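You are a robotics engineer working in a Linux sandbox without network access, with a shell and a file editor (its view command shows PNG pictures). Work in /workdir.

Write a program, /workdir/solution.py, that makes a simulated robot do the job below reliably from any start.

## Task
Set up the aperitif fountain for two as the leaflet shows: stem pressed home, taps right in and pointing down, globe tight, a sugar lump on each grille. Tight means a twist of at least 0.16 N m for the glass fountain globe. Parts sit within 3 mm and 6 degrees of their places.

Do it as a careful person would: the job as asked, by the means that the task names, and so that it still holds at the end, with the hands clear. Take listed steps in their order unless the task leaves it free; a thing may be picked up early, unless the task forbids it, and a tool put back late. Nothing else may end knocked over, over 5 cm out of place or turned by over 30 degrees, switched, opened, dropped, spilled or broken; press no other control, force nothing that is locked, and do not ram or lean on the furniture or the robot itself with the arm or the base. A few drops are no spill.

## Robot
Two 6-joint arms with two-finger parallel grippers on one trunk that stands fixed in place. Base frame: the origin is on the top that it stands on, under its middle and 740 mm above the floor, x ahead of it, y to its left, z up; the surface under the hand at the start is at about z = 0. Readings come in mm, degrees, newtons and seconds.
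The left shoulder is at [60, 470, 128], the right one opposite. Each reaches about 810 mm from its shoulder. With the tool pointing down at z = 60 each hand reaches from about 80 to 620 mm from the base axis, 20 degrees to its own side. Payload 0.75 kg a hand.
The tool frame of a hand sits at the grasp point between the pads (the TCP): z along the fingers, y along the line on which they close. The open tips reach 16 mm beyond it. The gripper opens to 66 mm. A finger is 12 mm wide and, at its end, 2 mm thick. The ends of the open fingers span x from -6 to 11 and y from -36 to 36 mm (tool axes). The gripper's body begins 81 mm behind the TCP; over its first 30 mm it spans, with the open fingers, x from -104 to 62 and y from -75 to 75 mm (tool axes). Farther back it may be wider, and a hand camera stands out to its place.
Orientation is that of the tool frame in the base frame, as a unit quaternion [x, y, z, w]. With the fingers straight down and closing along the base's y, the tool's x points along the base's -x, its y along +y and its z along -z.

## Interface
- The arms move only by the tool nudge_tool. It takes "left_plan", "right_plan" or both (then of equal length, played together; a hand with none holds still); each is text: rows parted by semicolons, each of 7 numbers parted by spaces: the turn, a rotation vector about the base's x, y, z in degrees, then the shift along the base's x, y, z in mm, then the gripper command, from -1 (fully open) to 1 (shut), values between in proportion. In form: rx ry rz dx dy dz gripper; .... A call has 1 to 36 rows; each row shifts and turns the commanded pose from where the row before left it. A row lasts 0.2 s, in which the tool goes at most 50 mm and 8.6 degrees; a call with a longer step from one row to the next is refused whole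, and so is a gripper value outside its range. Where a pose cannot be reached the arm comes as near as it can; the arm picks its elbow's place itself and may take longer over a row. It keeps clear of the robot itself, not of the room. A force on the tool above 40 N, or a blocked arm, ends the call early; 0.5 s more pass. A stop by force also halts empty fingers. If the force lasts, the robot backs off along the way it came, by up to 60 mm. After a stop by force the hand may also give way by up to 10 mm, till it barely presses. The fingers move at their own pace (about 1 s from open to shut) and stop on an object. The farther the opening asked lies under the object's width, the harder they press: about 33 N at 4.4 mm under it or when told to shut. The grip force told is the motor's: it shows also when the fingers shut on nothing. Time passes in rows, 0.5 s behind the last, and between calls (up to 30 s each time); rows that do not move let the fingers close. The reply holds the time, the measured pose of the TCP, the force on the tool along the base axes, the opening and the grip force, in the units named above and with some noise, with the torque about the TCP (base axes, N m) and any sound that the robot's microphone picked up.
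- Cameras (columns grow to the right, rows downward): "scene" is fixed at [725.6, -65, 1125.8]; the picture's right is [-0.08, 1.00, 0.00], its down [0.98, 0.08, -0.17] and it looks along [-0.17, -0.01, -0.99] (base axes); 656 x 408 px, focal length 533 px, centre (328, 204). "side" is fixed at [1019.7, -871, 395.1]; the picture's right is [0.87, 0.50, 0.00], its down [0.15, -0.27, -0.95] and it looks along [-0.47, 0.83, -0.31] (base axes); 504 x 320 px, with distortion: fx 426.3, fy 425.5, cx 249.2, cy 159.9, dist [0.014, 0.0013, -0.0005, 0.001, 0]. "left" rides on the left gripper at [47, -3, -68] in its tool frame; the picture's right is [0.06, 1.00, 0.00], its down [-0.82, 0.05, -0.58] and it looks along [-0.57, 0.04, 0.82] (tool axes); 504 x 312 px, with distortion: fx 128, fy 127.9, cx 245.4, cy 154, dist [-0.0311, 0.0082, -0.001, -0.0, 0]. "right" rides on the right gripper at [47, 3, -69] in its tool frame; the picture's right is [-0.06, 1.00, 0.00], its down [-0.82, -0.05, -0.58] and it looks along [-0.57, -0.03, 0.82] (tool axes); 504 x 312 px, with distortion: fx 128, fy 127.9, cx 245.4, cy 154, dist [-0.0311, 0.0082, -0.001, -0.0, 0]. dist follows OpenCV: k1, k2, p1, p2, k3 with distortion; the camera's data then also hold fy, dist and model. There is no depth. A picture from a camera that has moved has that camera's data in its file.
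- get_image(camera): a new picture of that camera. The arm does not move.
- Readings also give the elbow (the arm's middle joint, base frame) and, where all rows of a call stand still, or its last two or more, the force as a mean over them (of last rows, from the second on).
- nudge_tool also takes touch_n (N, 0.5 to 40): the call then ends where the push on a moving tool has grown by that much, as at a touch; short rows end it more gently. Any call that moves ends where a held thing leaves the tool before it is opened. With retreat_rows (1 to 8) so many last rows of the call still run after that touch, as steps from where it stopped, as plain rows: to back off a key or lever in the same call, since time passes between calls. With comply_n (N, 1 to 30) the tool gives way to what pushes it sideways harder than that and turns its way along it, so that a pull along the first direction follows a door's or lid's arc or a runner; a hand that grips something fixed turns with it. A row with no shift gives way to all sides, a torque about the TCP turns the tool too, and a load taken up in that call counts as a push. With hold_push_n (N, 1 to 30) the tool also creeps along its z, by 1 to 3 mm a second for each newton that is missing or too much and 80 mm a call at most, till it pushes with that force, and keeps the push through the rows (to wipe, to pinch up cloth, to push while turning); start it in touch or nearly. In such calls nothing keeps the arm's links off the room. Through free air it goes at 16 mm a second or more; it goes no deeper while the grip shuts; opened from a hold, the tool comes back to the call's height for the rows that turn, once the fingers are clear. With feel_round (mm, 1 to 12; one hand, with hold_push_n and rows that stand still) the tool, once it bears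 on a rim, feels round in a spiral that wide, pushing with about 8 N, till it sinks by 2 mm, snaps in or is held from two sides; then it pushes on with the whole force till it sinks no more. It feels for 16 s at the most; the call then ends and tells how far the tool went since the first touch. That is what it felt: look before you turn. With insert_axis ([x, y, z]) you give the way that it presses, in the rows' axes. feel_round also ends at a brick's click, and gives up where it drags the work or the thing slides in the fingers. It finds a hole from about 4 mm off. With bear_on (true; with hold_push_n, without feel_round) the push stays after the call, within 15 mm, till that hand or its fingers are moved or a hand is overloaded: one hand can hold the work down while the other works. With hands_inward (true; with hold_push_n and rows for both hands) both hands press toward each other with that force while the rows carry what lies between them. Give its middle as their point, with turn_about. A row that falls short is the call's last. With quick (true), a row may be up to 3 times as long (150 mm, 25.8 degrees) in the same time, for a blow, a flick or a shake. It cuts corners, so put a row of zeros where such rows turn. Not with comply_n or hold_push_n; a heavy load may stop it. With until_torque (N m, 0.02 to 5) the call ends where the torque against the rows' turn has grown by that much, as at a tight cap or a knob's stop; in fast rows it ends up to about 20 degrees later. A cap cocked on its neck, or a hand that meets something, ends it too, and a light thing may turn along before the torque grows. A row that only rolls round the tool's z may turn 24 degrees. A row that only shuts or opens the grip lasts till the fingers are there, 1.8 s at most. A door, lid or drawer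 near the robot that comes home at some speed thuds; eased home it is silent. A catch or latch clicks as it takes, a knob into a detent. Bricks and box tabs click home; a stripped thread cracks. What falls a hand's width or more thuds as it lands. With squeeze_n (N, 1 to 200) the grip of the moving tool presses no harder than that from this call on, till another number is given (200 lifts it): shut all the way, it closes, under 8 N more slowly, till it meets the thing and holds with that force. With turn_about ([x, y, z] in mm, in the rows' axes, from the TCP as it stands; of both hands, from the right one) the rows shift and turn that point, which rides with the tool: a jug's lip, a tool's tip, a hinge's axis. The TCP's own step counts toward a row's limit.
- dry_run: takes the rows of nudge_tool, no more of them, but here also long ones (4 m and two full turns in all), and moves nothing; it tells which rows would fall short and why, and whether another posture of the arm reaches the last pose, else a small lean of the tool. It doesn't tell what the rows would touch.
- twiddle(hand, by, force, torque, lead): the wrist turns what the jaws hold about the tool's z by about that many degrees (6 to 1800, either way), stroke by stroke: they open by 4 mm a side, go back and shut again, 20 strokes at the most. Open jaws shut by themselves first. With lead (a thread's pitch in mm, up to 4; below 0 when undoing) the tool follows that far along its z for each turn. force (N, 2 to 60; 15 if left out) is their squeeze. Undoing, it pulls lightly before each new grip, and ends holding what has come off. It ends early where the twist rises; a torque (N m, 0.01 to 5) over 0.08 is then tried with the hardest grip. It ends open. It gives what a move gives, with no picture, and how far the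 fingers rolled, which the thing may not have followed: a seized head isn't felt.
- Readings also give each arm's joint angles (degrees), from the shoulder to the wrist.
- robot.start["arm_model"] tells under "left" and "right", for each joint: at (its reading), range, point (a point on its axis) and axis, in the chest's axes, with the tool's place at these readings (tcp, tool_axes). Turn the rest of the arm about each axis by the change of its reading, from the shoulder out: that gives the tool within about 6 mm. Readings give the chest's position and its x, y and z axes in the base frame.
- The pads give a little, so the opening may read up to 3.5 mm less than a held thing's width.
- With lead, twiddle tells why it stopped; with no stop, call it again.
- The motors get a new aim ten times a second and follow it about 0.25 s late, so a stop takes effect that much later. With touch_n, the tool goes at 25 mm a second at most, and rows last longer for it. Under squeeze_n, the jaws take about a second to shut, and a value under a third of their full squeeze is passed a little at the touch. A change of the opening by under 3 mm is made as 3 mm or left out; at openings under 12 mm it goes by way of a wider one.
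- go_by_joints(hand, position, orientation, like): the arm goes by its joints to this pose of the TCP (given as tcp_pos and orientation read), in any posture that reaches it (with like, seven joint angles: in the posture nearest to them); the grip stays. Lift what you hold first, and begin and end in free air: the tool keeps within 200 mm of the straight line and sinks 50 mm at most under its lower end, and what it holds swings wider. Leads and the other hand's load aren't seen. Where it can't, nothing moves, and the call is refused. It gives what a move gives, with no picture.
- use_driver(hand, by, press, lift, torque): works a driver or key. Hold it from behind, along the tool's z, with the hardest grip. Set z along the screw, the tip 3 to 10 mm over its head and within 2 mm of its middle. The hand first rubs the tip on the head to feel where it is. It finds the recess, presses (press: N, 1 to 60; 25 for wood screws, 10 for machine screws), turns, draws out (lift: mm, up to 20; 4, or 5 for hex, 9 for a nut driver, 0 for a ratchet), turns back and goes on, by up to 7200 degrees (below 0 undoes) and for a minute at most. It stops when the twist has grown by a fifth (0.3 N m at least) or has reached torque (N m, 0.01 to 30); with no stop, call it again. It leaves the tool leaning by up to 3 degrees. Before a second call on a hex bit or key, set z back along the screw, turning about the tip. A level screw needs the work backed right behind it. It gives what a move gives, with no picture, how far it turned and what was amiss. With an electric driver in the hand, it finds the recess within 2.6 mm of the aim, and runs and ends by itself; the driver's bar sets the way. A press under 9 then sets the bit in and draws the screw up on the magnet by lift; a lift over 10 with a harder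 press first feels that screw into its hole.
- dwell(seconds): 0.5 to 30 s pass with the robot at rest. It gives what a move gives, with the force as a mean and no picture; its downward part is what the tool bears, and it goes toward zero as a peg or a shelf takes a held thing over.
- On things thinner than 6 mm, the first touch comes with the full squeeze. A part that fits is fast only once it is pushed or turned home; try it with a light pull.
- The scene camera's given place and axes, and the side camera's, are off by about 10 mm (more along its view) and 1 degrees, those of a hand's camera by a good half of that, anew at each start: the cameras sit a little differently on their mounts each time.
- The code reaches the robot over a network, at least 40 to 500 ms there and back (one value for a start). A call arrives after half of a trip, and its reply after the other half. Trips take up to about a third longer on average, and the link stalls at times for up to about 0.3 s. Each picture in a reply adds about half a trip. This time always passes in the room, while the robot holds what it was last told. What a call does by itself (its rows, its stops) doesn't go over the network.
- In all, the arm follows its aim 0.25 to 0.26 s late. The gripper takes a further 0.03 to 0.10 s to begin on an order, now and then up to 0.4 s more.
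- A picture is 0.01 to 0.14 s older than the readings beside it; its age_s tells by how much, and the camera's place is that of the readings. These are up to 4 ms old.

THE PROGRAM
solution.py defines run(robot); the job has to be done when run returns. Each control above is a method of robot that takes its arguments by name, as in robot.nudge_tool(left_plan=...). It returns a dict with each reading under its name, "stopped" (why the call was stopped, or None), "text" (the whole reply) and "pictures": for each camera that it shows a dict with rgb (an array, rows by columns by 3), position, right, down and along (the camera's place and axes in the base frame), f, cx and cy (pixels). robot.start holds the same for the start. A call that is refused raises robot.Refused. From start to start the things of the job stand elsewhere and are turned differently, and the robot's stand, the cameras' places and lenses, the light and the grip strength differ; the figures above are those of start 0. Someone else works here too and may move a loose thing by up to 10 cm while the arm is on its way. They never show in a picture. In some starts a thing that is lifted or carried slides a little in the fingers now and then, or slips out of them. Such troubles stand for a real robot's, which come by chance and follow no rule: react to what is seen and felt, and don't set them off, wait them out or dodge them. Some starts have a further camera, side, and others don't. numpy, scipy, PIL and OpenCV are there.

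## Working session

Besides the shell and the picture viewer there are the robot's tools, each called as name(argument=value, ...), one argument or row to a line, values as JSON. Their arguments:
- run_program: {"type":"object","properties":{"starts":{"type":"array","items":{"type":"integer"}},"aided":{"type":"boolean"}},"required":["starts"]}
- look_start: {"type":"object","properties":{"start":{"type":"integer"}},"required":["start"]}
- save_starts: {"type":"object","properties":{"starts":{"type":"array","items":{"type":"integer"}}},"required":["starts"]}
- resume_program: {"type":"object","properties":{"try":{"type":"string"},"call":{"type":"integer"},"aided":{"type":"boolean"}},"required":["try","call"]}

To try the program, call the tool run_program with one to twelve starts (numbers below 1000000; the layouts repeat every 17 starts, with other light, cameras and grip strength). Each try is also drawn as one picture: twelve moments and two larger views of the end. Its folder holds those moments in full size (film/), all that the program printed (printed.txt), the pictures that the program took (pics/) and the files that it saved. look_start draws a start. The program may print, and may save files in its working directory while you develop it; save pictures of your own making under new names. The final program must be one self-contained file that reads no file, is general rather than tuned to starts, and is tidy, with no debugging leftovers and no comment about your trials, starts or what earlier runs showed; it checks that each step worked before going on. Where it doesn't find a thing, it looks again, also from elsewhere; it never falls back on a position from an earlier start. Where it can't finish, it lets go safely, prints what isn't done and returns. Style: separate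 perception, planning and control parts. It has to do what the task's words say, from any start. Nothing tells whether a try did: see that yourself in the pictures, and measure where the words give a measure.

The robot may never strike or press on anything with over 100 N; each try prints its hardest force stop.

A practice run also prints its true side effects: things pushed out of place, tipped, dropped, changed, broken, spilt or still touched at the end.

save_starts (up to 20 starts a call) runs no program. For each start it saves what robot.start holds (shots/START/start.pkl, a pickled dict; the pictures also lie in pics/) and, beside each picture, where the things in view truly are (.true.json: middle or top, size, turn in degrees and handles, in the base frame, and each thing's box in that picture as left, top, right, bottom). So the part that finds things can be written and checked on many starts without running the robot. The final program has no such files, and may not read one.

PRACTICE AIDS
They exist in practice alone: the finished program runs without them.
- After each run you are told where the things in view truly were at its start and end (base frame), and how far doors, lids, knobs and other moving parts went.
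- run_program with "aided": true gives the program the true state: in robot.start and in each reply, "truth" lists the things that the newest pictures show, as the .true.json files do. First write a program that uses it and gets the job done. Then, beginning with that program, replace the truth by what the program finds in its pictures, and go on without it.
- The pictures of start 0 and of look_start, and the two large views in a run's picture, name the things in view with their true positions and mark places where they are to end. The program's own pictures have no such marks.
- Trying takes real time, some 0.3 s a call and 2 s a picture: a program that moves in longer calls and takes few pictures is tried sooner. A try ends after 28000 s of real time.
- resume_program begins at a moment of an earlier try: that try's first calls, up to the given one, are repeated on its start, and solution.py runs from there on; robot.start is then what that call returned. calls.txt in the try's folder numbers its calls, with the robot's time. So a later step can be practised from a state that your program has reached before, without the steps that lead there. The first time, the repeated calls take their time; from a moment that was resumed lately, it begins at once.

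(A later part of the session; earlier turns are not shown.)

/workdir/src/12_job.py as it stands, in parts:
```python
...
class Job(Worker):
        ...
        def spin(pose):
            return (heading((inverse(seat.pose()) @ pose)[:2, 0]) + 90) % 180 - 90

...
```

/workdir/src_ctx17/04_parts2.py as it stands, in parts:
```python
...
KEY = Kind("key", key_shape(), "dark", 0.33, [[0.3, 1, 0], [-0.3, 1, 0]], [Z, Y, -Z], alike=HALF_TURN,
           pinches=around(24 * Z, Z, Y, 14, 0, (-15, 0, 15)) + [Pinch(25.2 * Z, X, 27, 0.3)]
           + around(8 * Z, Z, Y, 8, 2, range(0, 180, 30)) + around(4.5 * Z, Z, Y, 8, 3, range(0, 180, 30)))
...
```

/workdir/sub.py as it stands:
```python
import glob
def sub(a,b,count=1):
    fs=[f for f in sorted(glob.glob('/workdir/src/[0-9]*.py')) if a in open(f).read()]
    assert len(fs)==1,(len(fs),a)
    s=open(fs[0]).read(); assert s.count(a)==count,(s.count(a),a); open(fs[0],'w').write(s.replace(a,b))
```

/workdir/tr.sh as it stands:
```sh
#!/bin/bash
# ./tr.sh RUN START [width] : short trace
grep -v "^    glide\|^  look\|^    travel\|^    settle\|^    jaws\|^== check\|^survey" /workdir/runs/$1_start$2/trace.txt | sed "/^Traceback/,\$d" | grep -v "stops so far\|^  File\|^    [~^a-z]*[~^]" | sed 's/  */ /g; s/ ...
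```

run_program(
  starts=[125,126,127,128,129,130,131,132,133,134,135,136],
  aided=true,
)

```text
start 125: the program ran to its end; ended at 521 s after 181 calls; force stops 0; side effects: none; picture: runs/041_start125/film.png
truly, at the start (base frame, mm): marble fountain plinth middle [546.0, 56.0, 19.0], turned 6.0 degrees; aperitif glass middle [599.0, -79.0, 49.0], turned 176.0 degrees; sugar grille middle [603.0, -251.0, 16.0], turned 53.0 degrees; sugar lump middle [608.0, -339.0, 14.0], turned 14.0 degrees; brass fountain tap middle [492.0, -205.0, 18.0], turned -44.0 degrees; black tap key middle [505.0, -285.0, 23.0], turned -143.0 degrees; aperitif glass middle [603.0, 259.0, 46.0], turned 69.0 degrees; sugar grille middle [621.0, 448.0, 16.0], turned -24.0 degrees; sugar lump middle [604.0, 527.0, 14.0], turned 116.0 degrees; brass fountain tap middle [503.0, 395.0, 18.0], turned 45.0 degrees; black tap key middle [441.0, 488.0, 23.0], turned -16.0 degrees; fountain stem middle [377.0, 409.0, 19.0], turned -129.0 degrees; glass fountain globe middle [315.0, -177.0, 44.0], turned 114.0 degrees; aperitif fountain leaflet middle [186.0, -1.0, 133.0], turned 89.0 degrees; board with fountain globe middle [512.0, -205.0, 15.0], turned 90.0 degrees; striped t-shirt middle [326.0, -476.0, 31.0], its own corners (two of the hem, then the upper outer ends) [[292.0, -448.0, 2.0], [350.0, -459.0, 1.0], [412.0, -444.0, 1.0], [278.0, -513.0, 1.0]], the middle of its top edge [390.0, -495.0, 19.0], 20% lying open
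truly, at the end (base frame, mm): marble fountain plinth middle [451.0, 76.0, 19.0], turned 19.0 degrees; aperitif glass middle [642.0, -17.0, 25.0], turned -28.0 degrees; sugar grille middle [603.0, -251.0, 16.0], turned 53.0 degrees; sugar lump middle [608.0, -339.0, 14.0], turned 15.0 degrees; brass fountain tap middle [492.0, -205.0, 18.0], turned -44.0 degrees; black tap key middle [505.0, -285.0, 23.0], turned -143.0 degrees; aperitif glass middle [518.0, 98.0, 61.0], turned 44.0 degrees; sugar grille middle [621.0, 448.0, 16.0], turned -24.0 degrees; sugar lump middle [604.0, 527.0, 14.0], turned 116.0 degrees; brass fountain tap middle [503.0, 395.0, 18.0], turned 45.0 degrees; black tap key middle [441.0, 488.0, 23.0], turned -16.0 degrees; fountain stem middle [451.0, 76.0, 104.0], turned 19.0 degrees; glass fountain globe middle [315.0, -177.0, 44.0], turned 114.0 degrees; board with fountain globe middle [512.0, -205.0, 15.0], turned 90.0 degrees; board with fountain stem middle [510.0, 428.0, 15.0], turned 86.0 degrees; aperitif fountain leaflet middle [186.0, -1.0, 133.0], turned 89.0 degrees
Trouble: a thing slipped out of the fingers.
Trouble: the right arm met something on its way.
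Trouble: no hand can take the glass to its place.
Trouble: no hand can take the glass to its place.
Trouble: no hand can take the glass to its place.
Trouble: no hand can take the glass to its place.

start 126: the program ran to its end; ended at 1221 s after 558 calls; force stops 0; side effects: none; picture: runs/041_start126/film.png
truly, at the start (base frame, mm): marble fountain plinth middle [489.0, 93.0, 19.0], turned 166.0 degrees; aperitif glass middle [632.0, -49.0, 45.0], turned 103.0 degrees; sugar grille middle [582.0, -254.0, 16.0], turned -72.0 degrees; sugar lump middle [569.0, -331.0, 14.0], turned 57.0 degrees; brass fountain tap middle [495.0, -188.0, 18.0], turned 58.0 degrees; black tap key middle [488.0, -65.0, 23.0], turned 143.0 degrees; aperitif glass middle [539.0, 284.0, 49.0], turned -87.0 degrees; sugar grille middle [644.0, 373.0, 14.0], turned 132.0 degrees; sugar lump middle [623.0, 510.0, 14.0], turned 14.0 degrees; brass fountain tap middle [514.0, 450.0, 18.0], turned -174.0 degrees; black tap key middle [520.0, 350.0, 23.0], turned -20.0 degrees; fountain stem middle [437.0, 326.0, 23.0], turned 75.0 degrees; glass fountain globe middle [280.0, -157.0, 47.0], turned -109.0 degrees; aperitif fountain leaflet middle [192.0, 162.0, 133.0], turned 80.0 degrees; board with fountain globe middle [506.0, -204.0, 15.0], turned 86.0 degrees; board with fountain stem middle [504.0, 410.0, 15.0], turned 86.0 degrees
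truly, at the end (base frame, mm): marble fountain plinth middle [428.0, 97.0, 19.0], turned 108.0 degrees; aperitif glass middle [450.0, 30.0, 61.0], turned 129.0 degrees; sugar grille middle [450.0, 31.0, 103.0], turned -66.0 degrees; sugar lump middle [449.0, 31.0, 110.0], turned 109.0 degrees; brass fountain tap middle [440.0, 56.0, 159.0], turned -73.0 degrees; black tap key middle [488.0, -65.0, 23.0], turned 143.0 degrees; aperitif glass middle [407.0, 164.0, 61.0], turned -124.0 degrees; sugar grille middle [406.0, 164.0, 103.0], turned 57.0 degrees; sugar lump middle [406.0, 164.0, 110.0], turned -72.0 degrees; brass fountain tap middle [415.0, 137.0, 159.0], turned 109.0 degrees; black tap key middle [405.0, 164.0, 176.0], turned 107.0 degrees; fountain stem middle [428.0, 97.0, 104.0], turned 108.0 degrees; glass fountain globe middle [280.0, -157.0, 47.0], turned -109.0 degrees; aperitif fountain leaflet middle [192.0, 162.0, 133.0], turned 80.0 degrees; striped t-shirt middle [326.0, -476.0, 31.0], its own corners (two of the hem, then the upper outer ends) [[292.0, -448.0, 2.0], [350.0, -459.0, 1.0], [412.0, -444.0, 1.0], [278.0, -513.0, 1.0]], the middle of its top edge [390.0, -495.0, 19.0], 20% lying open; board with fountain stem middle [504.0, 410.0, 15.0], turned 86.0 degrees
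Trouble: a thing slipped out of the fingers.
~^^^^^^^^^^^^
  File "solution.py", line 2748, in gauge_spin
    spins += [spin(pose)] * (match > KEY.least_match + 0.08)
             ~~~~~~~~~~~~~^~~~~~~~~~~~~~~~~~~~~~~~~~~~~~~~~~
TypeError: can't multiply sequence by non-int of type 'numpy.bool'

start 127: the program ran to its end; ended at 1224 s after 548 calls; force stops 0; side effects: none; picture: runs/041_start127/film.png
truly, at the start (base frame, mm): marble fountain plinth middle [538.0, 86.0, 19.0], turned 1.0 degrees; aperitif glass middle [635.0, -301.0, 49.0], turned 1.0 degrees; sugar grille middle [609.0, -212.0, 16.0], turned 86.0 degrees; sugar lump middle [562.0, -372.0, 9.0], turned -12.0 degrees; brass fountain tap middle [540.0, -199.0, 28.0], turned -94.0 degrees; black tap key middle [517.0, -274.0, 23.0], turned 72.0 degrees; aperitif glass middle [588.0, 304.0, 49.0], turned -179.0 degrees; sugar grille middle [633.0, 487.0, 15.0], turned 77.0 degrees; sugar lump middle [596.0, 563.0, 13.0], turned 142.0 degrees; brass fountain tap middle [501.0, 408.0, 18.0], turned 134.0 degrees; black tap key middle [569.0, 440.0, 23.0], turned 144.0 degrees; fountain stem middle [377.0, 389.0, 19.0], turned 112.0 degrees; glass fountain globe middle [415.0, -146.0, 60.0], turned -145.0 degrees; aperitif fountain leaflet middle [183.0, 102.0, 133.0], turned 86.0 degrees; board with fountain stem middle [512.0, 390.0, 15.0], turned 104.0 degrees; board with fountain globe middle [514.0, -206.0, 15.0], turned 86.0 degrees
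truly, at the end (base frame, mm): marble fountain plinth middle [440.0, 70.0, 19.0], turned 30.0 degrees; aperitif glass middle [380.0, 35.0, 61.0], turned -24.0 degrees; sugar grille middle [380.0, 35.0, 103.0], turned 121.0 degrees; sugar lump middle [380.0, 35.0, 110.0], turned -151.0 degrees; brass fountain tap middle [404.0, 50.0, 159.0], turned -151.0 degrees; black tap key middle [517.0, -274.0, 23.0], turned 72.0 degrees; aperitif glass middle [502.0, 104.0, 61.0], turned 59.0 degrees; sugar grille middle [501.0, 104.0, 103.0], turned -9.0 degrees; sugar lump middle [501.0, 103.0, 110.0], turned 28.0 degrees; brass fountain tap middle [477.0, 90.0, 159.0], turned 29.0 degrees; black tap key middle [502.0, 104.0, 176.0], turned 29.0 degrees; fountain stem middle [440.0, 70.0, 104.0], turned 29.0 degrees; glass fountain globe middle [415.0, -146.0, 60.0], turned -145.0 degrees; striped t-shirt middle [326.0, -476.0, 31.0], its own corners (two of the hem, then the upper outer ends) [[292.0, -448.0, 2.0], [350.0, -459.0, 1.0], [412.0, -444.0, 1.0], [278.0, -513.0, 1.0]], the middle of its top edge [390.0, -495.0, 19.0], 20% lying open; aperitif fountain leaflet middle [183.0, 102.0, 133.0], turned 86.0 degrees; board with fountain stem middle [512.0, 390.0, 15.0], turned 104.0 degrees
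Trouble: the sugar lump has turned in the fingers.
~^^^^^^^^^^^^
  File "solution.py", line 2748, in gauge_spin
    spins += [spin(pose)] * (match > KEY.least_match + 0.08)
             ~~~~~~~~~~~~~^~~~~~~~~~~~~~~~~~~~~~~~~~~~~~~~~~
TypeError: can't multiply sequence by non-int of type 'numpy.bool'

start 128: the program ran to its end; ended at 1588 s after 728 calls; force stops 0; side effects: none; picture: runs/041_start128/film.png
truly, at the start (base frame, mm): marble fountain plinth middle [479.0, -17.0, 19.0], turned -10.0 degrees; aperitif glass middle [496.0, -152.0, 49.0], turned 179.0 degrees; sugar grille middle [613.0, -261.0, 16.0], turned 171.0 degrees; sugar lump middle [629.0, -384.0, 14.0], turned 114.0 degrees; brass fountain tap middle [458.0, -356.0, 18.0], turned 50.0 degrees; black tap key middle [596.0, -462.0, 15.0], turned -41.0 degrees; aperitif glass middle [669.0, 196.0, 46.0], turned -110.0 degrees; sugar grille middle [610.0, 338.0, 16.0], turned -100.0 degrees; sugar lump middle [630.0, 415.0, 14.0], turned -138.0 degrees; brass fountain tap middle [530.0, 245.0, 18.0], turned -90.0 degrees; black tap key middle [491.0, 402.0, 23.0], turned -39.0 degrees; fountain stem middle [413.0, 217.0, 20.0], turned 124.0 degrees; glass fountain globe middle [343.0, -304.0, 52.0], turned 147.0 degrees; aperitif fountain leaflet middle [175.0, 90.0, 133.0], turned 88.0 degrees; board with fountain globe middle [506.0, -291.0, 15.0], turned 90.0 degrees; board with fountain stem middle [533.0, 321.0, 15.0], turned 82.0 degrees
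truly, at the end (base frame, mm): marble fountain plinth middle [459.0, 4.0, 19.0], turned -54.0 degrees; aperitif glass middle [501.0, -52.0, 61.0], turned -179.0 degrees; sugar grille middle [501.0, -52.0, 103.0], turned -170.0 degrees; sugar lump middle [501.0, -53.0, 110.0], turned 126.0 degrees; brass fountain tap middle [485.0, -30.0, 159.0], turned -53.0 degrees; black tap key middle [501.0, -53.0, 176.0], turned -57.0 degrees; aperitif glass middle [419.0, 60.0, 61.0], turned 162.0 degrees; sugar grille middle [419.0, 59.0, 103.0], turned -119.0 degrees; sugar lump middle [419.0, 61.0, 110.0], turned 125.0 degrees; brass fountain tap middle [435.0, 38.0, 159.0], turned 126.0 degrees; black tap key middle [491.0, 402.0, 23.0], turned -39.0 degrees; fountain stem middle [459.0, 4.0, 104.0], turned -54.0 degrees; glass fountain globe middle [343.0, -304.0, 52.0], turned 147.0 degrees; board with fountain globe middle [506.0, -291.0, 15.0], turned 90.0 degrees; board with fountain stem middle [533.0, 321.0, 15.0], turned 82.0 degrees; aperitif fountain leaflet middle [175.0, 90.0, 133.0], turned 88.0 degrees
Trouble: the key has turned in the fingers.
Trouble: the key has turned in the fingers.
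~^^^^^^^^^^^^
  File "solution.py", line 2748, in gauge_spin
    spins += [spin(pose)] * (match > KEY.least_match + 0.08)
             ~~~~~~~~~~~~~^~~~~~~~~~~~~~~~~~~~~~~~~~~~~~~~~~
TypeError: can't multiply sequence by non-int of type 'numpy.bool'

start 129: the program ran to its end; ended at 1128 s after 500 calls; force stops 0; side effects: none; picture: runs/041_start129/film.png
truly, at the start (base frame, mm): marble fountain plinth middle [546.0, -11.0, 19.0], turned -28.0 degrees; aperitif glass middle [636.0, -446.0, 49.0], turned 91.0 degrees; sugar grille middle [614.0, -316.0, 16.0], turned 90.0 degrees; sugar lump middle [601.0, -391.0, 14.0], turned -72.0 degrees; brass fountain tap middle [549.0, -196.0, 17.0], turned -69.0 degrees; black tap key middle [502.0, -430.0, 23.0], turned 7.0 degrees; aperitif glass middle [516.0, 440.0, 49.0], turned -124.0 degrees; sugar grille middle [652.0, 242.0, 15.0], turned -163.0 degrees; sugar lump middle [623.0, 393.0, 14.0], turned 50.0 degrees; brass fountain tap middle [498.0, 270.0, 18.0], turned -104.0 degrees; black tap key middle [619.0, 146.0, 15.0], turned 133.0 degrees; fountain stem middle [408.0, 212.0, 20.0], turned 74.0 degrees; glass fountain globe middle [390.0, -220.0, 60.0], turned 170.0 degrees; striped t-shirt middle [326.0, -576.0, 31.0], its own corners (two of the hem, then the upper outer ends) [[292.0, -548.0, 2.0], [350.0, -559.0, 1.0], [412.0, -544.0, 1.0], [278.0, -613.0, 1.0]], the middle of its top edge [390.0, -595.0, 19.0], 20% lying open; board with fountain stem middle [512.0, 305.0, 15.0], turned 90.0 degrees; aperitif fountain leaflet middle [187.0, -86.0, 133.0], turned 94.0 degrees
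truly, at the end (base frame, mm): marble fountain plinth middle [488.0, -31.0, 19.0], turned -73.0 degrees; aperitif glass middle [510.0, -98.0, 61.0], turned 127.0 degrees; sugar grille middle [510.0, -98.0, 103.0], turned 121.0 degrees; sugar lump middle [510.0, -98.0, 110.0], turned 107.0 degrees; brass fountain tap middle [501.0, -71.0, 159.0], turned -72.0 degrees; black tap key middle [511.0, -98.0, 176.0], turned 109.0 degrees; aperitif glass middle [468.0, 35.0, 61.0], turned 177.0 degrees; sugar grille middle [468.0, 36.0, 103.0], turned 172.0 degrees; sugar lump middle [468.0, 35.0, 110.0], turned -74.0 degrees; brass fountain tap middle [476.0, 9.0, 159.0], turned 108.0 degrees; black tap key middle [619.0, 146.0, 15.0], turned 133.0 degrees; fountain stem middle [488.0, -31.0, 104.0], turned 107.0 degrees; glass fountain globe middle [390.0, -220.0, 60.0], turned 170.0 degrees; board with fountain globe middle [519.0, -316.0, 15.0], turned 90.0 degrees; aperitif fountain leaflet middle [187.0, -86.0, 133.0], turned 94.0 degrees; board with fountain stem middle [512.0, 305.0, 15.0], turned 90.0 degrees
~^^^^^^^^^^^^
  File "solution.py", line 2748, in gauge_spin
    spins += [spin(pose)] * (match > KEY.least_match + 0.08)
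             ~~~~~~~~~~~~~^~~~~~~~~~~~~~~~~~~~~~~~~~~~~~~~~~
TypeError: can't multiply sequence by non-int of type 'numpy.bool'

start 130: the program ran to its end; ended at 1117 s after 529 calls; force stops 0; side effects: none; picture: runs/041_start130/film.png
truly, at the start (base frame, mm): marble fountain plinth middle [502.0, 6.0, 19.0], turned -158.0 degrees; aperitif glass middle [538.0, -162.0, 49.0], turned 147.0 degrees; sugar grille middle [641.0, -291.0, 16.0], turned 124.0 degrees; sugar lump middle [592.0, -372.0, 14.0], turned -178.0 degrees; brass fountain tap middle [551.0, -292.0, 28.0], turned -86.0 degrees; black tap key middle [543.0, -425.0, 23.0], turned -151.0 degrees; aperitif glass middle [704.0, 233.0, 23.0], turned 91.0 degrees; sugar grille middle [596.0, 380.0, 16.0], turned 147.0 degrees; sugar lump middle [534.0, 464.0, 14.0], turned -65.0 degrees; brass fountain tap middle [506.0, 268.0, 18.0], turned -114.0 degrees; black tap key middle [517.0, 351.0, 23.0], turned 160.0 degrees; fountain stem middle [392.0, 234.0, 20.0], turned 116.0 degrees; glass fountain globe middle [284.0, -273.0, 44.0], turned -59.0 degrees; aperitif fountain leaflet middle [180.0, 97.0, 133.0], turned 93.0 degrees; striped t-shirt middle [326.0, -576.0, 31.0], its own corners (two of the hem, then the upper outer ends) [[292.0, -548.0, 2.0], [350.0, -559.0, 1.0], [412.0, -544.0, 1.0], [278.0, -613.0, 1.0]], the middle of its top edge [391.0, -595.0, 19.0], 20% lying open; board with fountain stem middle [485.0, 351.0, 15.0], turned 93.0 degrees
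truly, at the end (base frame, mm): marble fountain plinth middle [485.0, 25.0, 19.0], turned -115.0 degrees; aperitif glass middle [455.0, -38.0, 61.0], turned 152.0 degrees; sugar grille middle [455.0, -37.0, 103.0], turned 168.0 degrees; sugar lump middle [455.0, -36.0, 110.0], turned -116.0 degrees; brass fountain tap middle [467.0, -13.0, 159.0], turned -115.0 degrees; black tap key middle [543.0, -426.0, 23.0], turned -151.0 degrees; aperitif glass middle [514.0, 88.0, 61.0], turned 24.0 degrees; sugar grille middle [514.0, 88.0, 103.0], turned 129.0 degrees; sugar lump middle [515.0, 89.0, 110.0], turned -116.0 degrees; brass fountain tap middle [502.0, 64.0, 159.0], turned 66.0 degrees; black tap key middle [514.0, 90.0, 176.0], turned -120.0 degrees; fountain stem middle [485.0, 25.0, 104.0], turned 65.0 degrees; glass fountain globe middle [284.0, -273.0, 44.0], turned -59.0 degrees; striped t-shirt middle [326.0, -576.0, 31.0], its own corners (two of the hem, then the upper outer ends) [[292.0, -548.0, 2.0], [350.0, -559.0, 1.0], [412.0, -544.0, 1.0], [278.0, -613.0, 1.0]], the middle of its top edge [391.0, -595.0, 19.0], 20% lying open; board with fountain stem middle [485.0, 351.0, 15.0], turned 93.0 degrees; aperitif fountain leaflet middle [180.0, 97.0, 133.0], turned 93.0 degrees
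~^^^^^^^^^^^^
  File "solution.py", line 2748, in gauge_spin
    spins += [spin(pose)] * (match > KEY.least_match + 0.08)
             ~~~~~~~~~~~~~^~~~~~~~~~~~~~~~~~~~~~~~~~~~~~~~~~
TypeError: can't multiply sequence by non-int of type 'numpy.bool'

start 131: the program ran to its end; ended at 1830 s after 281 calls; force stops 0; side effects: none; picture: runs/041_start131/film.png
truly, at the start (base frame, mm): marble fountain plinth middle [499.0, -32.0, 19.0], turned -175.0 degrees; aperitif glass middle [627.0, -194.0, 49.0], turned -14.0 degrees; sugar grille middle [623.0, -322.0, 16.0], turned 89.0 degrees; sugar lump middle [639.0, -411.0, 14.0], turned -80.0 degrees; brass fountain tap middle [517.0, -240.0, 18.0], turned -11.0 degrees; black tap key middle [458.0, -419.0, 23.0], turned 175.0 degrees; aperitif glass middle [465.0, 358.0, 49.0], turned -2.0 degrees; sugar grille middle [655.0, 286.0, 16.0], turned 174.0 degrees; sugar lump middle [626.0, 367.0, 14.0], turned 86.0 degrees; brass fountain tap middle [530.0, 172.0, 17.0], turned 63.0 degrees; black tap key middle [604.0, 455.0, 15.0], turned -119.0 degrees; fountain stem middle [409.0, 263.0, 20.0], turned 140.0 degrees; glass fountain globe middle [356.0, -319.0, 52.0], turned -6.0 degrees; aperitif fountain leaflet middle [177.0, 62.0, 133.0], turned 85.0 degrees; board with fountain globe middle [528.0, -321.0, 15.0], turned 89.0 degrees
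truly, at the end (base frame, mm): marble fountain plinth middle [499.0, -32.0, 19.0], turned -175.0 degrees; aperitif glass middle [627.0, -194.0, 49.0], turned -14.0 degrees; sugar grille middle [623.0, -322.0, 16.0], turned 89.0 degrees; sugar lump middle [639.0, -411.0, 14.0], turned -80.0 degrees; brass fountain tap middle [517.0, -240.0, 18.0], turned -11.0 degrees; black tap key middle [458.0, -419.0, 23.0], turned 175.0 degrees; aperitif glass middle [513.0, 376.0, 49.0], turned 1.0 degrees; sugar grille middle [655.0, 286.0, 16.0], turned 174.0 degrees; sugar lump middle [626.0, 367.0, 14.0], turned 86.0 degrees; brass fountain tap middle [530.0, 172.0, 17.0], turned 63.0 degrees; black tap key middle [604.0, 455.0, 15.0], turned -119.0 degrees; fountain stem middle [409.0, 263.0, 20.0], turned 140.0 degrees; glass fountain globe middle [356.0, -319.0, 52.0], turned -6.0 degrees; aperitif fountain leaflet middle [177.0, 62.0, 133.0], turned 85.0 degrees; striped t-shirt middle [326.0, -576.0, 31.0], its own corners (two of the hem, then the upper outer ends) [[292.0, -548.0, 2.0], [350.0, -559.0, 1.0], [412.0, -544.0, 1.0], [278.0, -613.0, 1.0]], the middle of its top edge [391.0, -595.0, 19.0], 20% lying open; board with fountain stem middle [526.0, 288.0, 15.0], turned 86.0 degrees
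Trouble: the plinth is not where it was.
Trouble: the plinth is not where it was.
Trouble: the fingers did not get hold of the plinth as planned.
Trouble: the plinth is not where it was.
Trouble: a stem is nowhere to be seen.
Trouble: a stem is nowhere to be seen.
Trouble: a stem is nowhere to be seen.
Trouble: a stem is nowhere to be seen.

start 132: the program ran to its end; ended at 1331 s after 681 calls; force stops 0; side effects: none; picture: runs/041_start132/film.png
truly, at the start (base frame, mm): marble fountain plinth middle [510.0, -16.0, 19.0], turned -20.0 degrees; aperitif glass middle [609.0, -187.0, 49.0], turned 37.0 degrees; sugar grille middle [580.0, -386.0, 16.0], turned 88.0 degrees; sugar lump middle [579.0, -456.0, 13.0], turned -102.0 degrees; brass fountain tap middle [515.0, -300.0, 28.0], turned -88.0 degrees; black tap key middle [512.0, -180.0, 23.0], turned 101.0 degrees; aperitif glass middle [514.0, 201.0, 49.0], turned 10.0 degrees; sugar grille middle [645.0, 339.0, 13.0], turned -164.0 degrees; sugar lump middle [585.0, 464.0, 12.0], turned -32.0 degrees; brass fountain tap middle [567.0, 397.0, 18.0], turned -160.0 degrees; black tap key middle [478.0, 388.0, 23.0], turned -63.0 degrees; fountain stem middle [401.0, 262.0, 20.0], turned 125.0 degrees; glass fountain globe middle [410.0, -265.0, 60.0], turned 64.0 degrees; aperitif fountain leaflet middle [184.0, 106.0, 133.0], turned 91.0 degrees; board with fountain globe middle [490.0, -309.0, 15.0], turned 92.0 degrees; board with fountain stem middle [506.0, 295.0, 15.0], turned 101.0 degrees
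truly, at the end (base frame, mm): marble fountain plinth middle [451.0, -18.0, 19.0], turned -50.0 degrees; aperitif glass middle [496.0, -72.0, 61.0], turned 123.0 degrees; sugar grille middle [495.0, -72.0, 103.0], turned 131.0 degrees; sugar lump middle [496.0, -71.0, 110.0], turned -50.0 degrees; brass fountain tap middle [478.0, -50.0, 159.0], turned -49.0 degrees; black tap key middle [513.0, -180.0, 23.0], turned 101.0 degrees; aperitif glass middle [406.0, 35.0, 61.0], turned -34.0 degrees; sugar grille middle [406.0, 36.0, 103.0], turned 76.0 degrees; sugar lump middle [405.0, 36.0, 110.0], turned -49.0 degrees; brass fountain tap middle [423.0, 14.0, 159.0], turned 130.0 degrees; black tap key middle [405.0, 36.0, 176.0], turned -51.0 degrees; fountain stem middle [451.0, -18.0, 104.0], turned -49.0 degrees; glass fountain globe middle [410.0, -265.0, 60.0], turned 64.0 degrees; aperitif fountain leaflet middle [184.0, 106.0, 133.0], turned 91.0 degrees; striped t-shirt middle [326.0, -576.0, 31.0], its own corners (two of the hem, then the upper outer ends) [[292.0, -548.0, 2.0], [350.0, -559.0, 1.0], [412.0, -544.0, 1.0], [278.0, -613.0, 1.0]], the middle of its top edge [391.0, -595.0, 20.0], 20% lying open; board with fountain stem middle [529.0, 313.0, 15.0], turned 94.0 degrees
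Trouble: a thing slipped out of the fingers.
~^^^^^^^^^^^^
  File "solution.py", line 2748, in gauge_spin
    spins += [spin(pose)] * (match > KEY.least_match + 0.08)
             ~~~~~~~~~~~~~^~~~~~~~~~~~~~~~~~~~~~~~~~~~~~~~~~
TypeError: can't multiply sequence by non-int of type 'numpy.bool'

start 133: the program ran to its end; ended at 1223 s after 570 calls; force stops 0; side effects: none; picture: runs/041_start133/film.png
truly, at the start (base frame, mm): marble fountain plinth middle [545.0, 4.0, 19.0], turned -135.0 degrees; aperitif glass middle [554.0, -186.0, 49.0], turned 76.0 degrees; sugar grille middle [658.0, -357.0, 14.0], turned 88.0 degrees; sugar lump middle [574.0, -442.0, 14.0], turned -130.0 degrees; brass fountain tap middle [538.0, -322.0, 24.0], turned 99.0 degrees; black tap key middle [632.0, -437.0, 23.0], turned -8.0 degrees; aperitif glass middle [550.0, 213.0, 49.0], turned 33.0 degrees; sugar grille middle [609.0, 299.0, 16.0], turned -66.0 degrees; sugar lump middle [617.0, 446.0, 14.0], turned 96.0 degrees; brass fountain tap middle [509.0, 306.0, 18.0], turned 167.0 degrees; black tap key middle [524.0, 384.0, 23.0], turned -52.0 degrees; fountain stem middle [391.0, 283.0, 23.0], turned -134.0 degrees; glass fountain globe middle [413.0, -226.0, 60.0], turned -42.0 degrees; aperitif fountain leaflet middle [184.0, 92.0, 133.0], turned 90.0 degrees; board with fountain globe middle [519.0, -304.0, 15.0], turned 84.0 degrees; board with fountain stem middle [486.0, 329.0, 15.0], turned 87.0 degrees
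truly, at the end (base frame, mm): marble fountain plinth middle [492.0, 24.0, 19.0], turned -104.0 degrees; aperitif glass middle [475.0, -44.0, 61.0], turned 18.0 degrees; sugar grille middle [475.0, -44.0, 103.0], turned -162.0 degrees; sugar lump middle [476.0, -45.0, 110.0], turned -104.0 degrees; brass fountain tap middle [481.0, -17.0, 159.0], turned -104.0 degrees; black tap key middle [633.0, -437.0, 23.0], turned -8.0 degrees; aperitif glass middle [509.0, 91.0, 61.0], turned -68.0 degrees; sugar grille middle [508.0, 91.0, 103.0], turned -89.0 degrees; sugar lump middle [509.0, 92.0, 110.0], turned 75.0 degrees; brass fountain tap middle [502.0, 65.0, 159.0], turned 75.0 degrees; black tap key middle [510.0, 92.0, 176.0], turned -104.0 degrees; fountain stem middle [492.0, 24.0, 104.0], turned 75.0 degrees; glass fountain globe middle [414.0, -226.0, 60.0], turned -42.0 degrees; striped t-shirt middle [326.0, -576.0, 31.0], its own corners (two of the hem, then the upper outer ends) [[292.0, -548.0, 2.0], [350.0, -559.0, 1.0], [412.0, -544.0, 1.0], [278.0, -613.0, 1.0]], the middle of its top edge [390.0, -595.0, 19.0], 20% lying open; board with fountain stem middle [486.0, 329.0, 15.0], turned 87.0 degrees; aperitif fountain leaflet middle [184.0, 92.0, 133.0], turned 90.0 degrees
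~^^^^^^^^^^^^
  File "solution.py", line 2748, in gauge_spin
    spins += [spin(pose)] * (match > KEY.least_match + 0.08)
             ~~~~~~~~~~~~~^~~~~~~~~~~~~~~~~~~~~~~~~~~~~~~~~~
TypeError: can't multiply sequence by non-int of type 'numpy.bool'

start 134: the program ran to its end; ended at 1228 s after 556 calls; force stops 0; side effects: none; picture: runs/041_start134/film.png
truly, at the start (base frame, mm): marble fountain plinth middle [472.0, -13.0, 19.0], turned 94.0 degrees; aperitif glass middle [603.0, -165.0, 49.0], turned -145.0 degrees; sugar grille middle [640.0, -300.0, 16.0], turned -87.0 degrees; sugar lump middle [588.0, -363.0, 14.0], turned -151.0 degrees; brass fountain tap middle [491.0, -190.0, 18.0], turned -137.0 degrees; black tap key middle [613.0, -408.0, 23.0], turned -122.0 degrees; aperitif glass middle [506.0, 313.0, 49.0], turned 174.0 degrees; sugar grille middle [605.0, 344.0, 16.0], turned 9.0 degrees; sugar lump middle [603.0, 459.0, 14.0], turned -114.0 degrees; brass fountain tap middle [459.0, 384.0, 18.0], turned -25.0 degrees; black tap key middle [652.0, 398.0, 23.0], turned -1.0 degrees; fountain stem middle [422.0, 212.0, 20.0], turned 45.0 degrees; glass fountain globe middle [447.0, -303.0, 60.0], turned 90.0 degrees; aperitif fountain leaflet middle [189.0, -91.0, 133.0], turned 84.0 degrees; board with fountain globe middle [512.0, -305.0, 15.0], turned 90.0 degrees
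truly, at the end (base frame, mm): marble fountain plinth middle [473.0, -13.0, 19.0], turned 94.0 degrees; aperitif glass middle [478.0, -83.0, 61.0], turned -51.0 degrees; sugar grille middle [479.0, -83.0, 103.0], turned 1.0 degrees; sugar lump middle [478.0, -84.0, 110.0], turned -87.0 degrees; brass fountain tap middle [477.0, -56.0, 159.0], turned -85.0 degrees; black tap key middle [479.0, -84.0, 176.0], turned -82.0 degrees; aperitif glass middle [469.0, 56.0, 61.0], turned 44.0 degrees; sugar grille middle [469.0, 56.0, 103.0], turned -33.0 degrees; sugar lump middle [468.0, 56.0, 110.0], turned 95.0 degrees; brass fountain tap middle [470.0, 29.0, 159.0], turned 95.0 degrees; black tap key middle [652.0, 398.0, 23.0], turned -1.0 degrees; fountain stem middle [473.0, -13.0, 104.0], turned 94.0 degrees; glass fountain globe middle [447.0, -303.0, 60.0], turned 90.0 degrees; board with fountain globe middle [512.0, -305.0, 15.0], turned 90.0 degrees; aperitif fountain leaflet middle [189.0, -91.0, 133.0], turned 84.0 degrees; board with fountain stem middle [532.0, 327.0, 15.0], turned 90.0 degrees
Trouble: a thing slipped out of the fingers.
~^^^^^^^^^^^^
  File "solution.py", line 2748, in gauge_spin
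    spins += [spin(pose)] * (match > KEY.least_match + 0.08)
             ~~~~~~~~~~~~~^~~~~~~~~~~~~~~~~~~~~~~~~~~~~~~~~~
TypeError: can't multiply sequence by non-int of type 'numpy.bool'

start 135: the program ran to its end; ended at 2341 s after 996 calls; force stops 0; side effects: none; picture: runs/041_start135/film.png
truly, at the start (base frame, mm): marble fountain plinth middle [534.0, -16.0, 19.0], turned -170.0 degrees; aperitif glass middle [640.0, -202.0, 49.0], turned -115.0 degrees; sugar grille middle [606.0, -333.0, 16.0], turned 98.0 degrees; sugar lump middle [640.0, -447.0, 12.0], turned -10.0 degrees; brass fountain tap middle [548.0, -245.0, 18.0], turned -21.0 degrees; black tap key middle [568.0, -484.0, 8.0], turned -158.0 degrees; aperitif glass middle [607.0, 469.0, 45.0], turned -115.0 degrees; sugar grille middle [655.0, 271.0, 16.0], turned 4.0 degrees; sugar lump middle [657.0, 377.0, 14.0], turned -64.0 degrees; brass fountain tap middle [523.0, 307.0, 18.0], turned 146.0 degrees; black tap key middle [470.0, 429.0, 23.0], turned -130.0 degrees; fountain stem middle [469.0, 160.0, 19.0], turned -117.0 degrees; glass fountain globe middle [437.0, -238.0, 60.0], turned 102.0 degrees; striped t-shirt middle [326.0, -576.0, 31.0], its own corners (two of the hem, then the upper outer ends) [[292.0, -548.0, 2.0], [350.0, -559.0, 1.0], [412.0, -544.0, 1.0], [278.0, -613.0, 1.0]], the middle of its top edge [390.0, -595.0, 19.0], 20% lying open; aperitif fountain leaflet middle [176.0, 92.0, 133.0], turned 92.0 degrees; board with fountain stem middle [528.0, 301.0, 15.0], turned 91.0 degrees
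truly, at the end (base frame, mm): marble fountain plinth middle [486.0, -17.0, 19.0], turned 122.0 degrees; aperitif glass middle [522.0, -77.0, 61.0], turned -39.0 degrees; sugar grille middle [522.0, -77.0, 103.0], turned 119.0 degrees; sugar lump middle [522.0, -77.0, 110.0], turned -59.0 degrees; brass fountain tap middle [508.0, -53.0, 159.0], turned -58.0 degrees; black tap key middle [568.0, -484.0, 8.0], turned -158.0 degrees; aperitif glass middle [448.0, 42.0, 61.0], turned 152.0 degrees; sugar grille middle [449.0, 42.0, 103.0], turned -43.0 degrees; sugar lump middle [449.0, 44.0, 110.0], turned -58.0 degrees; brass fountain tap middle [464.0, 19.0, 159.0], turned 122.0 degrees; black tap key middle [449.0, 43.0, 176.0], turned -58.0 degrees; fountain stem middle [486.0, -17.0, 104.0], turned 122.0 degrees; glass fountain globe middle [437.0, -238.0, 60.0], turned 102.0 degrees; striped t-shirt middle [326.0, -576.0, 31.0], its own corners (two of the hem, then the upper outer ends) [[292.0, -548.0, 2.0], [350.0, -559.0, 1.0], [412.0, -544.0, 1.0], [278.0, -613.0, 1.0]], the middle of its top edge [390.0, -595.0, 19.0], 20% lying open; aperitif fountain leaflet middle [176.0, 92.0, 133.0], turned 92.0 degrees; board with fountain stem middle [528.0, 301.0, 15.0], turned 91.0 degrees
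Trouble: the right hand cannot reach that far.
Trouble: a thing slipped out of the fingers.
Trouble: a thing slipped out of the fingers.
Trouble: a thing slipped out of the fingers.
Trouble: the fingers did not get hold of the stem as planned.
Trouble: the stem does not go in.
~^^^^^^^^^^^^
  File "solution.py", line 2748, in gauge_spin
    spins += [spin(pose)] * (match > KEY.least_match + 0.08)
             ~~~~~~~~~~~~~^~~~~~~~~~~~~~~~~~~~~~~~~~~~~~~~~~
TypeError: can't multiply sequence by non-int of type 'numpy.bool'

start 136: the program ran to its end; ended at 1060 s after 495 calls; force stops 0; side effects: none; picture: runs/041_start136/film.png
truly, at the start (base frame, mm): marble fountain plinth middle [503.0, -35.0, 19.0], turned 3.0 degrees; aperitif glass middle [577.0, -513.0, 45.0], turned -8.0 degrees; sugar grille middle [628.0, -313.0, 16.0], turned 164.0 degrees; sugar lump middle [620.0, -410.0, 14.0], turned 123.0 degrees; brass fountain tap middle [546.0, -332.0, 28.0], turned -100.0 degrees; black tap key middle [439.0, -380.0, 23.0], turned -89.0 degrees; aperitif glass middle [520.0, 124.0, 49.0], turned 52.0 degrees; sugar grille middle [648.0, 263.0, 16.0], turned 133.0 degrees; sugar lump middle [617.0, 410.0, 10.0], turned 39.0 degrees; brass fountain tap middle [561.0, 256.0, 18.0], turned 51.0 degrees; black tap key middle [432.0, 319.0, 23.0], turned 96.0 degrees; fountain stem middle [457.0, 271.0, 23.0], turned 65.0 degrees; glass fountain globe middle [331.0, -225.0, 43.0], turned -145.0 degrees; aperitif fountain leaflet middle [185.0, 53.0, 133.0], turned 85.0 degrees; board with fountain globe middle [520.0, -335.0, 15.0], turned 80.0 degrees
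truly, at the end (base frame, mm): marble fountain plinth middle [464.0, -58.0, 19.0], turned -28.0 degrees; aperitif glass middle [525.0, -91.0, 61.0], turned 11.0 degrees; sugar grille middle [525.0, -91.0, 103.0], turned -162.0 degrees; sugar lump middle [525.0, -90.0, 110.0], turned 153.0 degrees; brass fountain tap middle [501.0, -78.0, 159.0], turned -28.0 degrees; black tap key middle [526.0, -91.0, 176.0], turned 153.0 degrees; aperitif glass middle [403.0, -26.0, 61.0], turned 38.0 degrees; sugar grille middle [402.0, -26.0, 103.0], turned 90.0 degrees; sugar lump middle [402.0, -26.0, 110.0], turned -27.0 degrees; brass fountain tap middle [426.0, -39.0, 159.0], turned 153.0 degrees; black tap key middle [432.0, 319.0, 23.0], turned 96.0 degrees; fountain stem middle [464.0, -58.0, 104.0], turned -27.0 degrees; glass fountain globe middle [331.0, -225.0, 43.0], turned -145.0 degrees; board with fountain globe middle [520.0, -335.0, 15.0], turned 80.0 degrees; aperitif fountain leaflet middle [185.0, 53.0, 133.0], turned 85.0 degrees; board with fountain stem middle [519.0, 253.0, 15.0], turned 88.0 degrees
~^^^^^^^^^^^^
  File "solution.py", line 2748, in gauge_spin
    spins += [spin(pose)] * (match > KEY.least_match + 0.08)
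             ~~~~~~~~~~~~~^~~~~~~~~~~~~~~~~~~~~~~~~~~~~~~~~~
TypeError: can't multiply sequence by non-int of type 'numpy.bool'
```

```bash
cd /workdir && cat > /tmp/e1.py <<'EOF'
from sub import sub
sub('''            spins += [spin(pose)] * (match > KEY.least_match + 0.08)
''','''            if match > KEY.least_match + 0.08:
                spins.append(spin(pose))
''')
EOF
python3 /tmp/e1.py; grep -n "\] \* " src/*.py | grep -v kin0 | grep -v "\] \* [0-9]" | cut -c1-170; ./tr.sh 041 131 200 | head -60
```

```text
src/02_arm.py:40:        wrist = place(poses) - poses[..., :3, 2] * self.tool - self.shoulder
src/03_shape.py:149:        shown = np.where(blunt | self.glassy, facing[0] * facing[1] < 0, facing.max(0) > 0.05)
src/04_parts.py:66:        return self.centres[:, None] + self.radii[:, None, None] * SPOKES
src/05_picture.py:54:        line = pixels[:, None] + steps[:, None] * normals[:, None]
src/07_search2.py:20:        cells = (points - points[:, 2:] * line / line[2])[:, 1::-1] / CELL + half
src/08_room.py:80:            return picture.focal[0] * body.shape.radius / norm(body.middle() - place(picture.pose))
src/09_space.py:68:        path = starts + np.linspace(0, 1, count + 1)[1:, None, None] * (ends - starts)
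src/12_job.py:128:        landmark, lines, taken = room.landmark(part.middle()), [Z] * part.shape.glassy, []
src/12_job.py:487:            free += [twists] * (len(twists) == len(limits))
 slow plan_plinth 7s
drag left 0.26 [-40. 20. 60.]
!!!! Trouble: the plinth is not where it was.
 slow plan_plinth 10s
drag left 0.21 [-40. 20. 60.]
!!!! Trouble: the plinth is not where it was.
 slow plan_plinth 8s
drag left 0.17 [-60. 20. 60.]
!!!! Trouble: the fingers did not get hold of the plinth as planned.
 slow plan_plinth 8s
drag left 0.12 [-40. 20. 60.]
!!!! Trouble: the plinth is not where it was.
 slow fit_lying 23s
 fit 39 stem False None [409, 263, 20] 140 89 est [425.03 287.84 30.75] 139.99 86.74
 slow fit_lying 21s
 fit 43 stem False None [409, 263, 20] 140 89 est [457.78 329.95 23.95] 109.23 86.43
 slow fit_lying 19s
 fit 49 stem False None [409, 263, 20] 140 89 est [415.44 277.04 24.23] 140.40 90.36
 slow fit_lying 16s
 fit 53 stem False None [409, 263, 20] 140 89 est [407.49 281.55 36.77] 130.75 89.80
 slow fit_lying 16s
 fit 59 stem False None [409, 263, 20] 140 89 est [665. 653.3 26.16] 100.66 103.55
 slow fit_lying 14s
 fit 63 stem False None [409, 263, 20] 140 89 est [744.07 655.74 15.69] -126.11 89.96
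 slow fit_lying 19s
 fit 70 stem False None [409, 263, 20] 140 89 est [ 705.22 -228.37 30.08] 22.45 90.79
 slow fit_lying 18s
 fit 74 stem False None [409, 263, 20] 140 89 est [ 741.21 -226.79 18.03] -50.52 90.69
 slow fit_lying 16s
 fit 82 stem False None [409, 263, 20] 140 89 est [448.26 350.49 98.72] 144.03 2.60
 slow fit_lying 18s
 fit 90 stem False None [409, 263, 20] 140 89 est [ 602.57 -245.14 37.1 ] 45.49 93.88
!!!! Trouble: a stem is nowhere to be seen.
 slow fit_lying 18s
 fit 101 stem False None [409, 263, 20] 140 89 est [411.78 263.75 22.45] 140.28 90.92
 slow fit_lying 19s
 fit 105 stem False None [409, 263, 20] 140 89 est [417.12 275.68 39.49] 122.63 90.48
 slow fit_lying 13s
 fit 111 stem False None [409, 263, 20] 140 89 est [495.15 349.97 93.66] 70.80 4.35
 slow fit_lying 13s
 fit 115 stem False None [409, 263, 20] 140 89 est [443. 393.05 24.21] -48.98 89.59
 slow fit_lying 16s
 fit 122 stem False None [409, 263, 20] 140 89 est [220.57 286.18 27.11] 77 94.22
 slow fit_lying 13s
 fit 129 stem False None [409, 263, 20] 140 89 est [ 608.42 -307.49 90.99] 90.18 2.10
 slow fit_lying 14s
 fit 137 stem False None [409, 263, 20] 140 89 est [450.51 363.29 98.94] 53.27 7.81
 slow fit_lying 17s
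 fit 145 stem False None [409, 263, 20] 140 89 est [ 604.39 -245.28 38.07] 59.22 91.88
 slow fit_lying 13s
 fit 153 stem False None [409, 263, 20] 140 89 est [304.44 283.4 95.04] 113 4.94
 slow fit_lying 14s
 fit 157 stem False None [409, 263, 20] 140 89 est [436.98 218.34 35.18] 86.02 83.90
!!!! Trouble: a stem is nowhere to be seen.
 slow fit_lying 19s
 fit 166 stem False None [409, 263, 20] 140 89 est [415.18 265.27 21.64] 141.06 87.04
 slow fit_lying 16s
 fit 170 stem False None [409, 263, 20] 140 89 est [411.31 272.73 19.63] -165.57 87.60
 slow fit_lying 17s
 fit 176 stem False None [409, 263, 20] 140 89 est [659.46 634.9 33.73] -165.42 80.25
```

View /workdir/runs/041_start131/film.png

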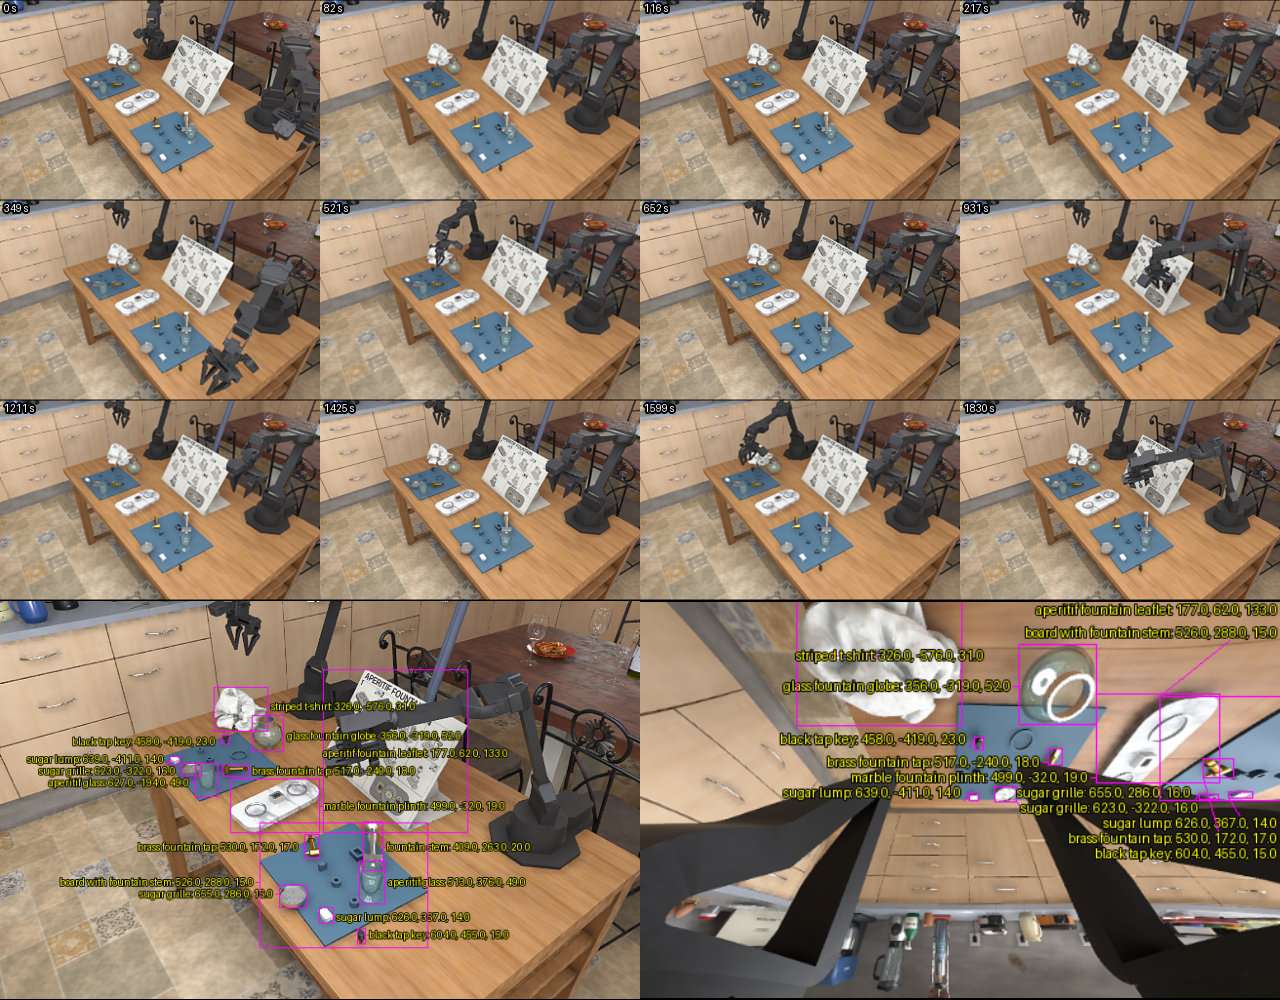

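```bash
cd /workdir && head -40 runs/041_start131/trace.txt | cut -c1-260; ls runs/041_start131/ov | head -20; cat ov.py
```

```text
  look 6 left board:0.40 board:0.43 plinth:0.37 (2.6s)
  look 7 right board:0.72 board:0.40 plinth:0.10 (1.2s)
survey plinth True [499.0, -32.0, 19.0] -175.00 0 est [525.2    3.33  19.  ] 7.55 0.02
survey leaflet True n o   t r u t h
survey grille True [655.0, 286.0, 16.0] 174.00 0 est [662.88 303.69  12.86] -13.03 3.37
survey grille True [623.0, -322.0, 16.0] 89.00 0 est [ 654.8  -251.33   15.38] -6.88 2.96
survey stem True [409.0, 263.0, 20.0] 140.00 89 est [436.01 285.53  33.03] 140.73 86.82
survey globe True [356.0, -319.0, 52.0] -6.00 0 est [ 555.56 -129.5    53.8 ] -118.95 95.22
survey tap True [530.0, 172.0, 17.0] 63.00 90 est [549.62 198.32  20.79] 63.79 87.28
survey tap True [530.0, 172.0, 17.0] 63.00 90 est [240.12 270.12  17.25] -9.64 128.94
survey glass True [627.0, -194.0, 49.0] -14.00 0 est [ 644.66 -163.52   27.98] 81.62 70.96
survey glass True [627.0, -194.0, 49.0] -14.00 0 est [ 397.91 -247.68   31.3 ] -14.54 106.93
survey sugar lump True [626.0, 367.0, 14.0] 86.00 0 est [633.32 379.71  12.83] 86.52 1.37
survey sugar lump True [639.0, -411.0, 14.0] -80.00 0 est [ 672.75 -331.93   12.21] 96.68 2.04
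survey key True [604.0, 455.0, 15.0] -119.00 0 est [603.4  456.55  18.71] 63.59 173.66
survey key True [604.0, 455.0, 15.0] -119.00 0 est [737.12 478.45  19.18] 101.12 109.16
== checkpoint 7 next
    slow plan_plinth 7s
drag left 0.26 [-40.  20.  60.]
    travel 8 l q [ 36.  44.  57.  34.  53. -64.] miss [-0.7 -0.8  0.5 -0.1 -0.3 -0. ]
  look 9 left board:0.26 plinth:0.27 globe:0.19 (3.0s)
!!!! Trouble: the plinth is not where it was.
== checkpoint 9 recover
    travel 12 l q [ -0. -20. 100.   0.  90.   0.] miss 
  look 13 scene board:0.63 board:0.28 plinth:0.52 grille:0.82 stem:0.47 globe:0.11 tap:0.64 tap:0.29 glass:0.37 glass:0.24 (4.7s)
== checkpoint 13 next
    slow plan_plinth 10s
drag left 0.21 [-40.  20.  60.]
    travel 14 l q [ 37.  43.  58.  32.  52. -63.] miss [-0.6  0.4  1.3 -0.1 -0.2 -0.1]
  look 15 left board:0.39 plinth:0.33 globe:0.22 (1.6s)
!!!! Trouble: the plinth is not where it was.
== checkpoint 15 recover
    travel 18 l q [ -0. -20. 100.  -0.  90.  -0.] miss 
  look 19 scene board:0.63 board:0.24 plinth:0.58 grille:0.69 stem:0.47 globe:0.27 tap:0.59 tap:0.29 glass:0.40 glass:0.23 (2.5s)
== checkpoint 19 next
    slow plan_plinth 8s
drag left 0.17 [-60.  20.  60.]
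    travel 20 l q [  33.   40.   75.   70.   42. -100.] miss [-0.4 -0.6  1.9 -0.2 -0.3 -0.2]
  look 21 left board:0.43 plinth:0.37 globe:0.22 (3.4s)
    glide 22 l miss [-0.9  0.9 -2.1  0.3  0.2  0.3] push 0.00 F [-2.8  2.2  0.3] T [-0.01  0.02 -0.02] gap 46.00 sur [ 0.03  0.61 -0.68  0.12  0.16 -0.32]
0006_left.jpg
0007_right.jpg
0009_left.jpg
0013_scene.jpg
0015_left.jpg
0019_scene.jpg
0021_left.jpg
0023_left.jpg
0029_scene.jpg
0031_left.jpg
0035_scene.jpg
0037_left.jpg
0039_left.jpg
0041_left.jpg
0043_left.jpg
0045_scene.jpg
0047_left.jpg
0049_left.jpg
0051_left.jpg
0053_left.jpg
# python3 ov.py RUN n n n ... : overlays
import cv2,numpy as np,sys,glob
run=sys.argv[1].replace('.','_start'); a=[]
for n in sys.argv[2:]:
    f=max(f for f in glob.glob('/workdir/runs/%s/ov/*'%run) if int(f.split('/')[-1][:4])<=int(n)); im=cv2.resize(cv2.imread(f),(756,468),interpolation=cv2.INTER_AREA)
    cv2.putText(im,f.split('/')[-1],(4,16),0,0.6,(0,0,255),2); a.append(im)
if len(a)%2: a.append(a[0]*0)
cv2.imwrite('/workdir/v/a.jpg',np.vstack([np.hstack(a[i:i+2]) for i in range(0,len(a),2)]),[1,88])
```

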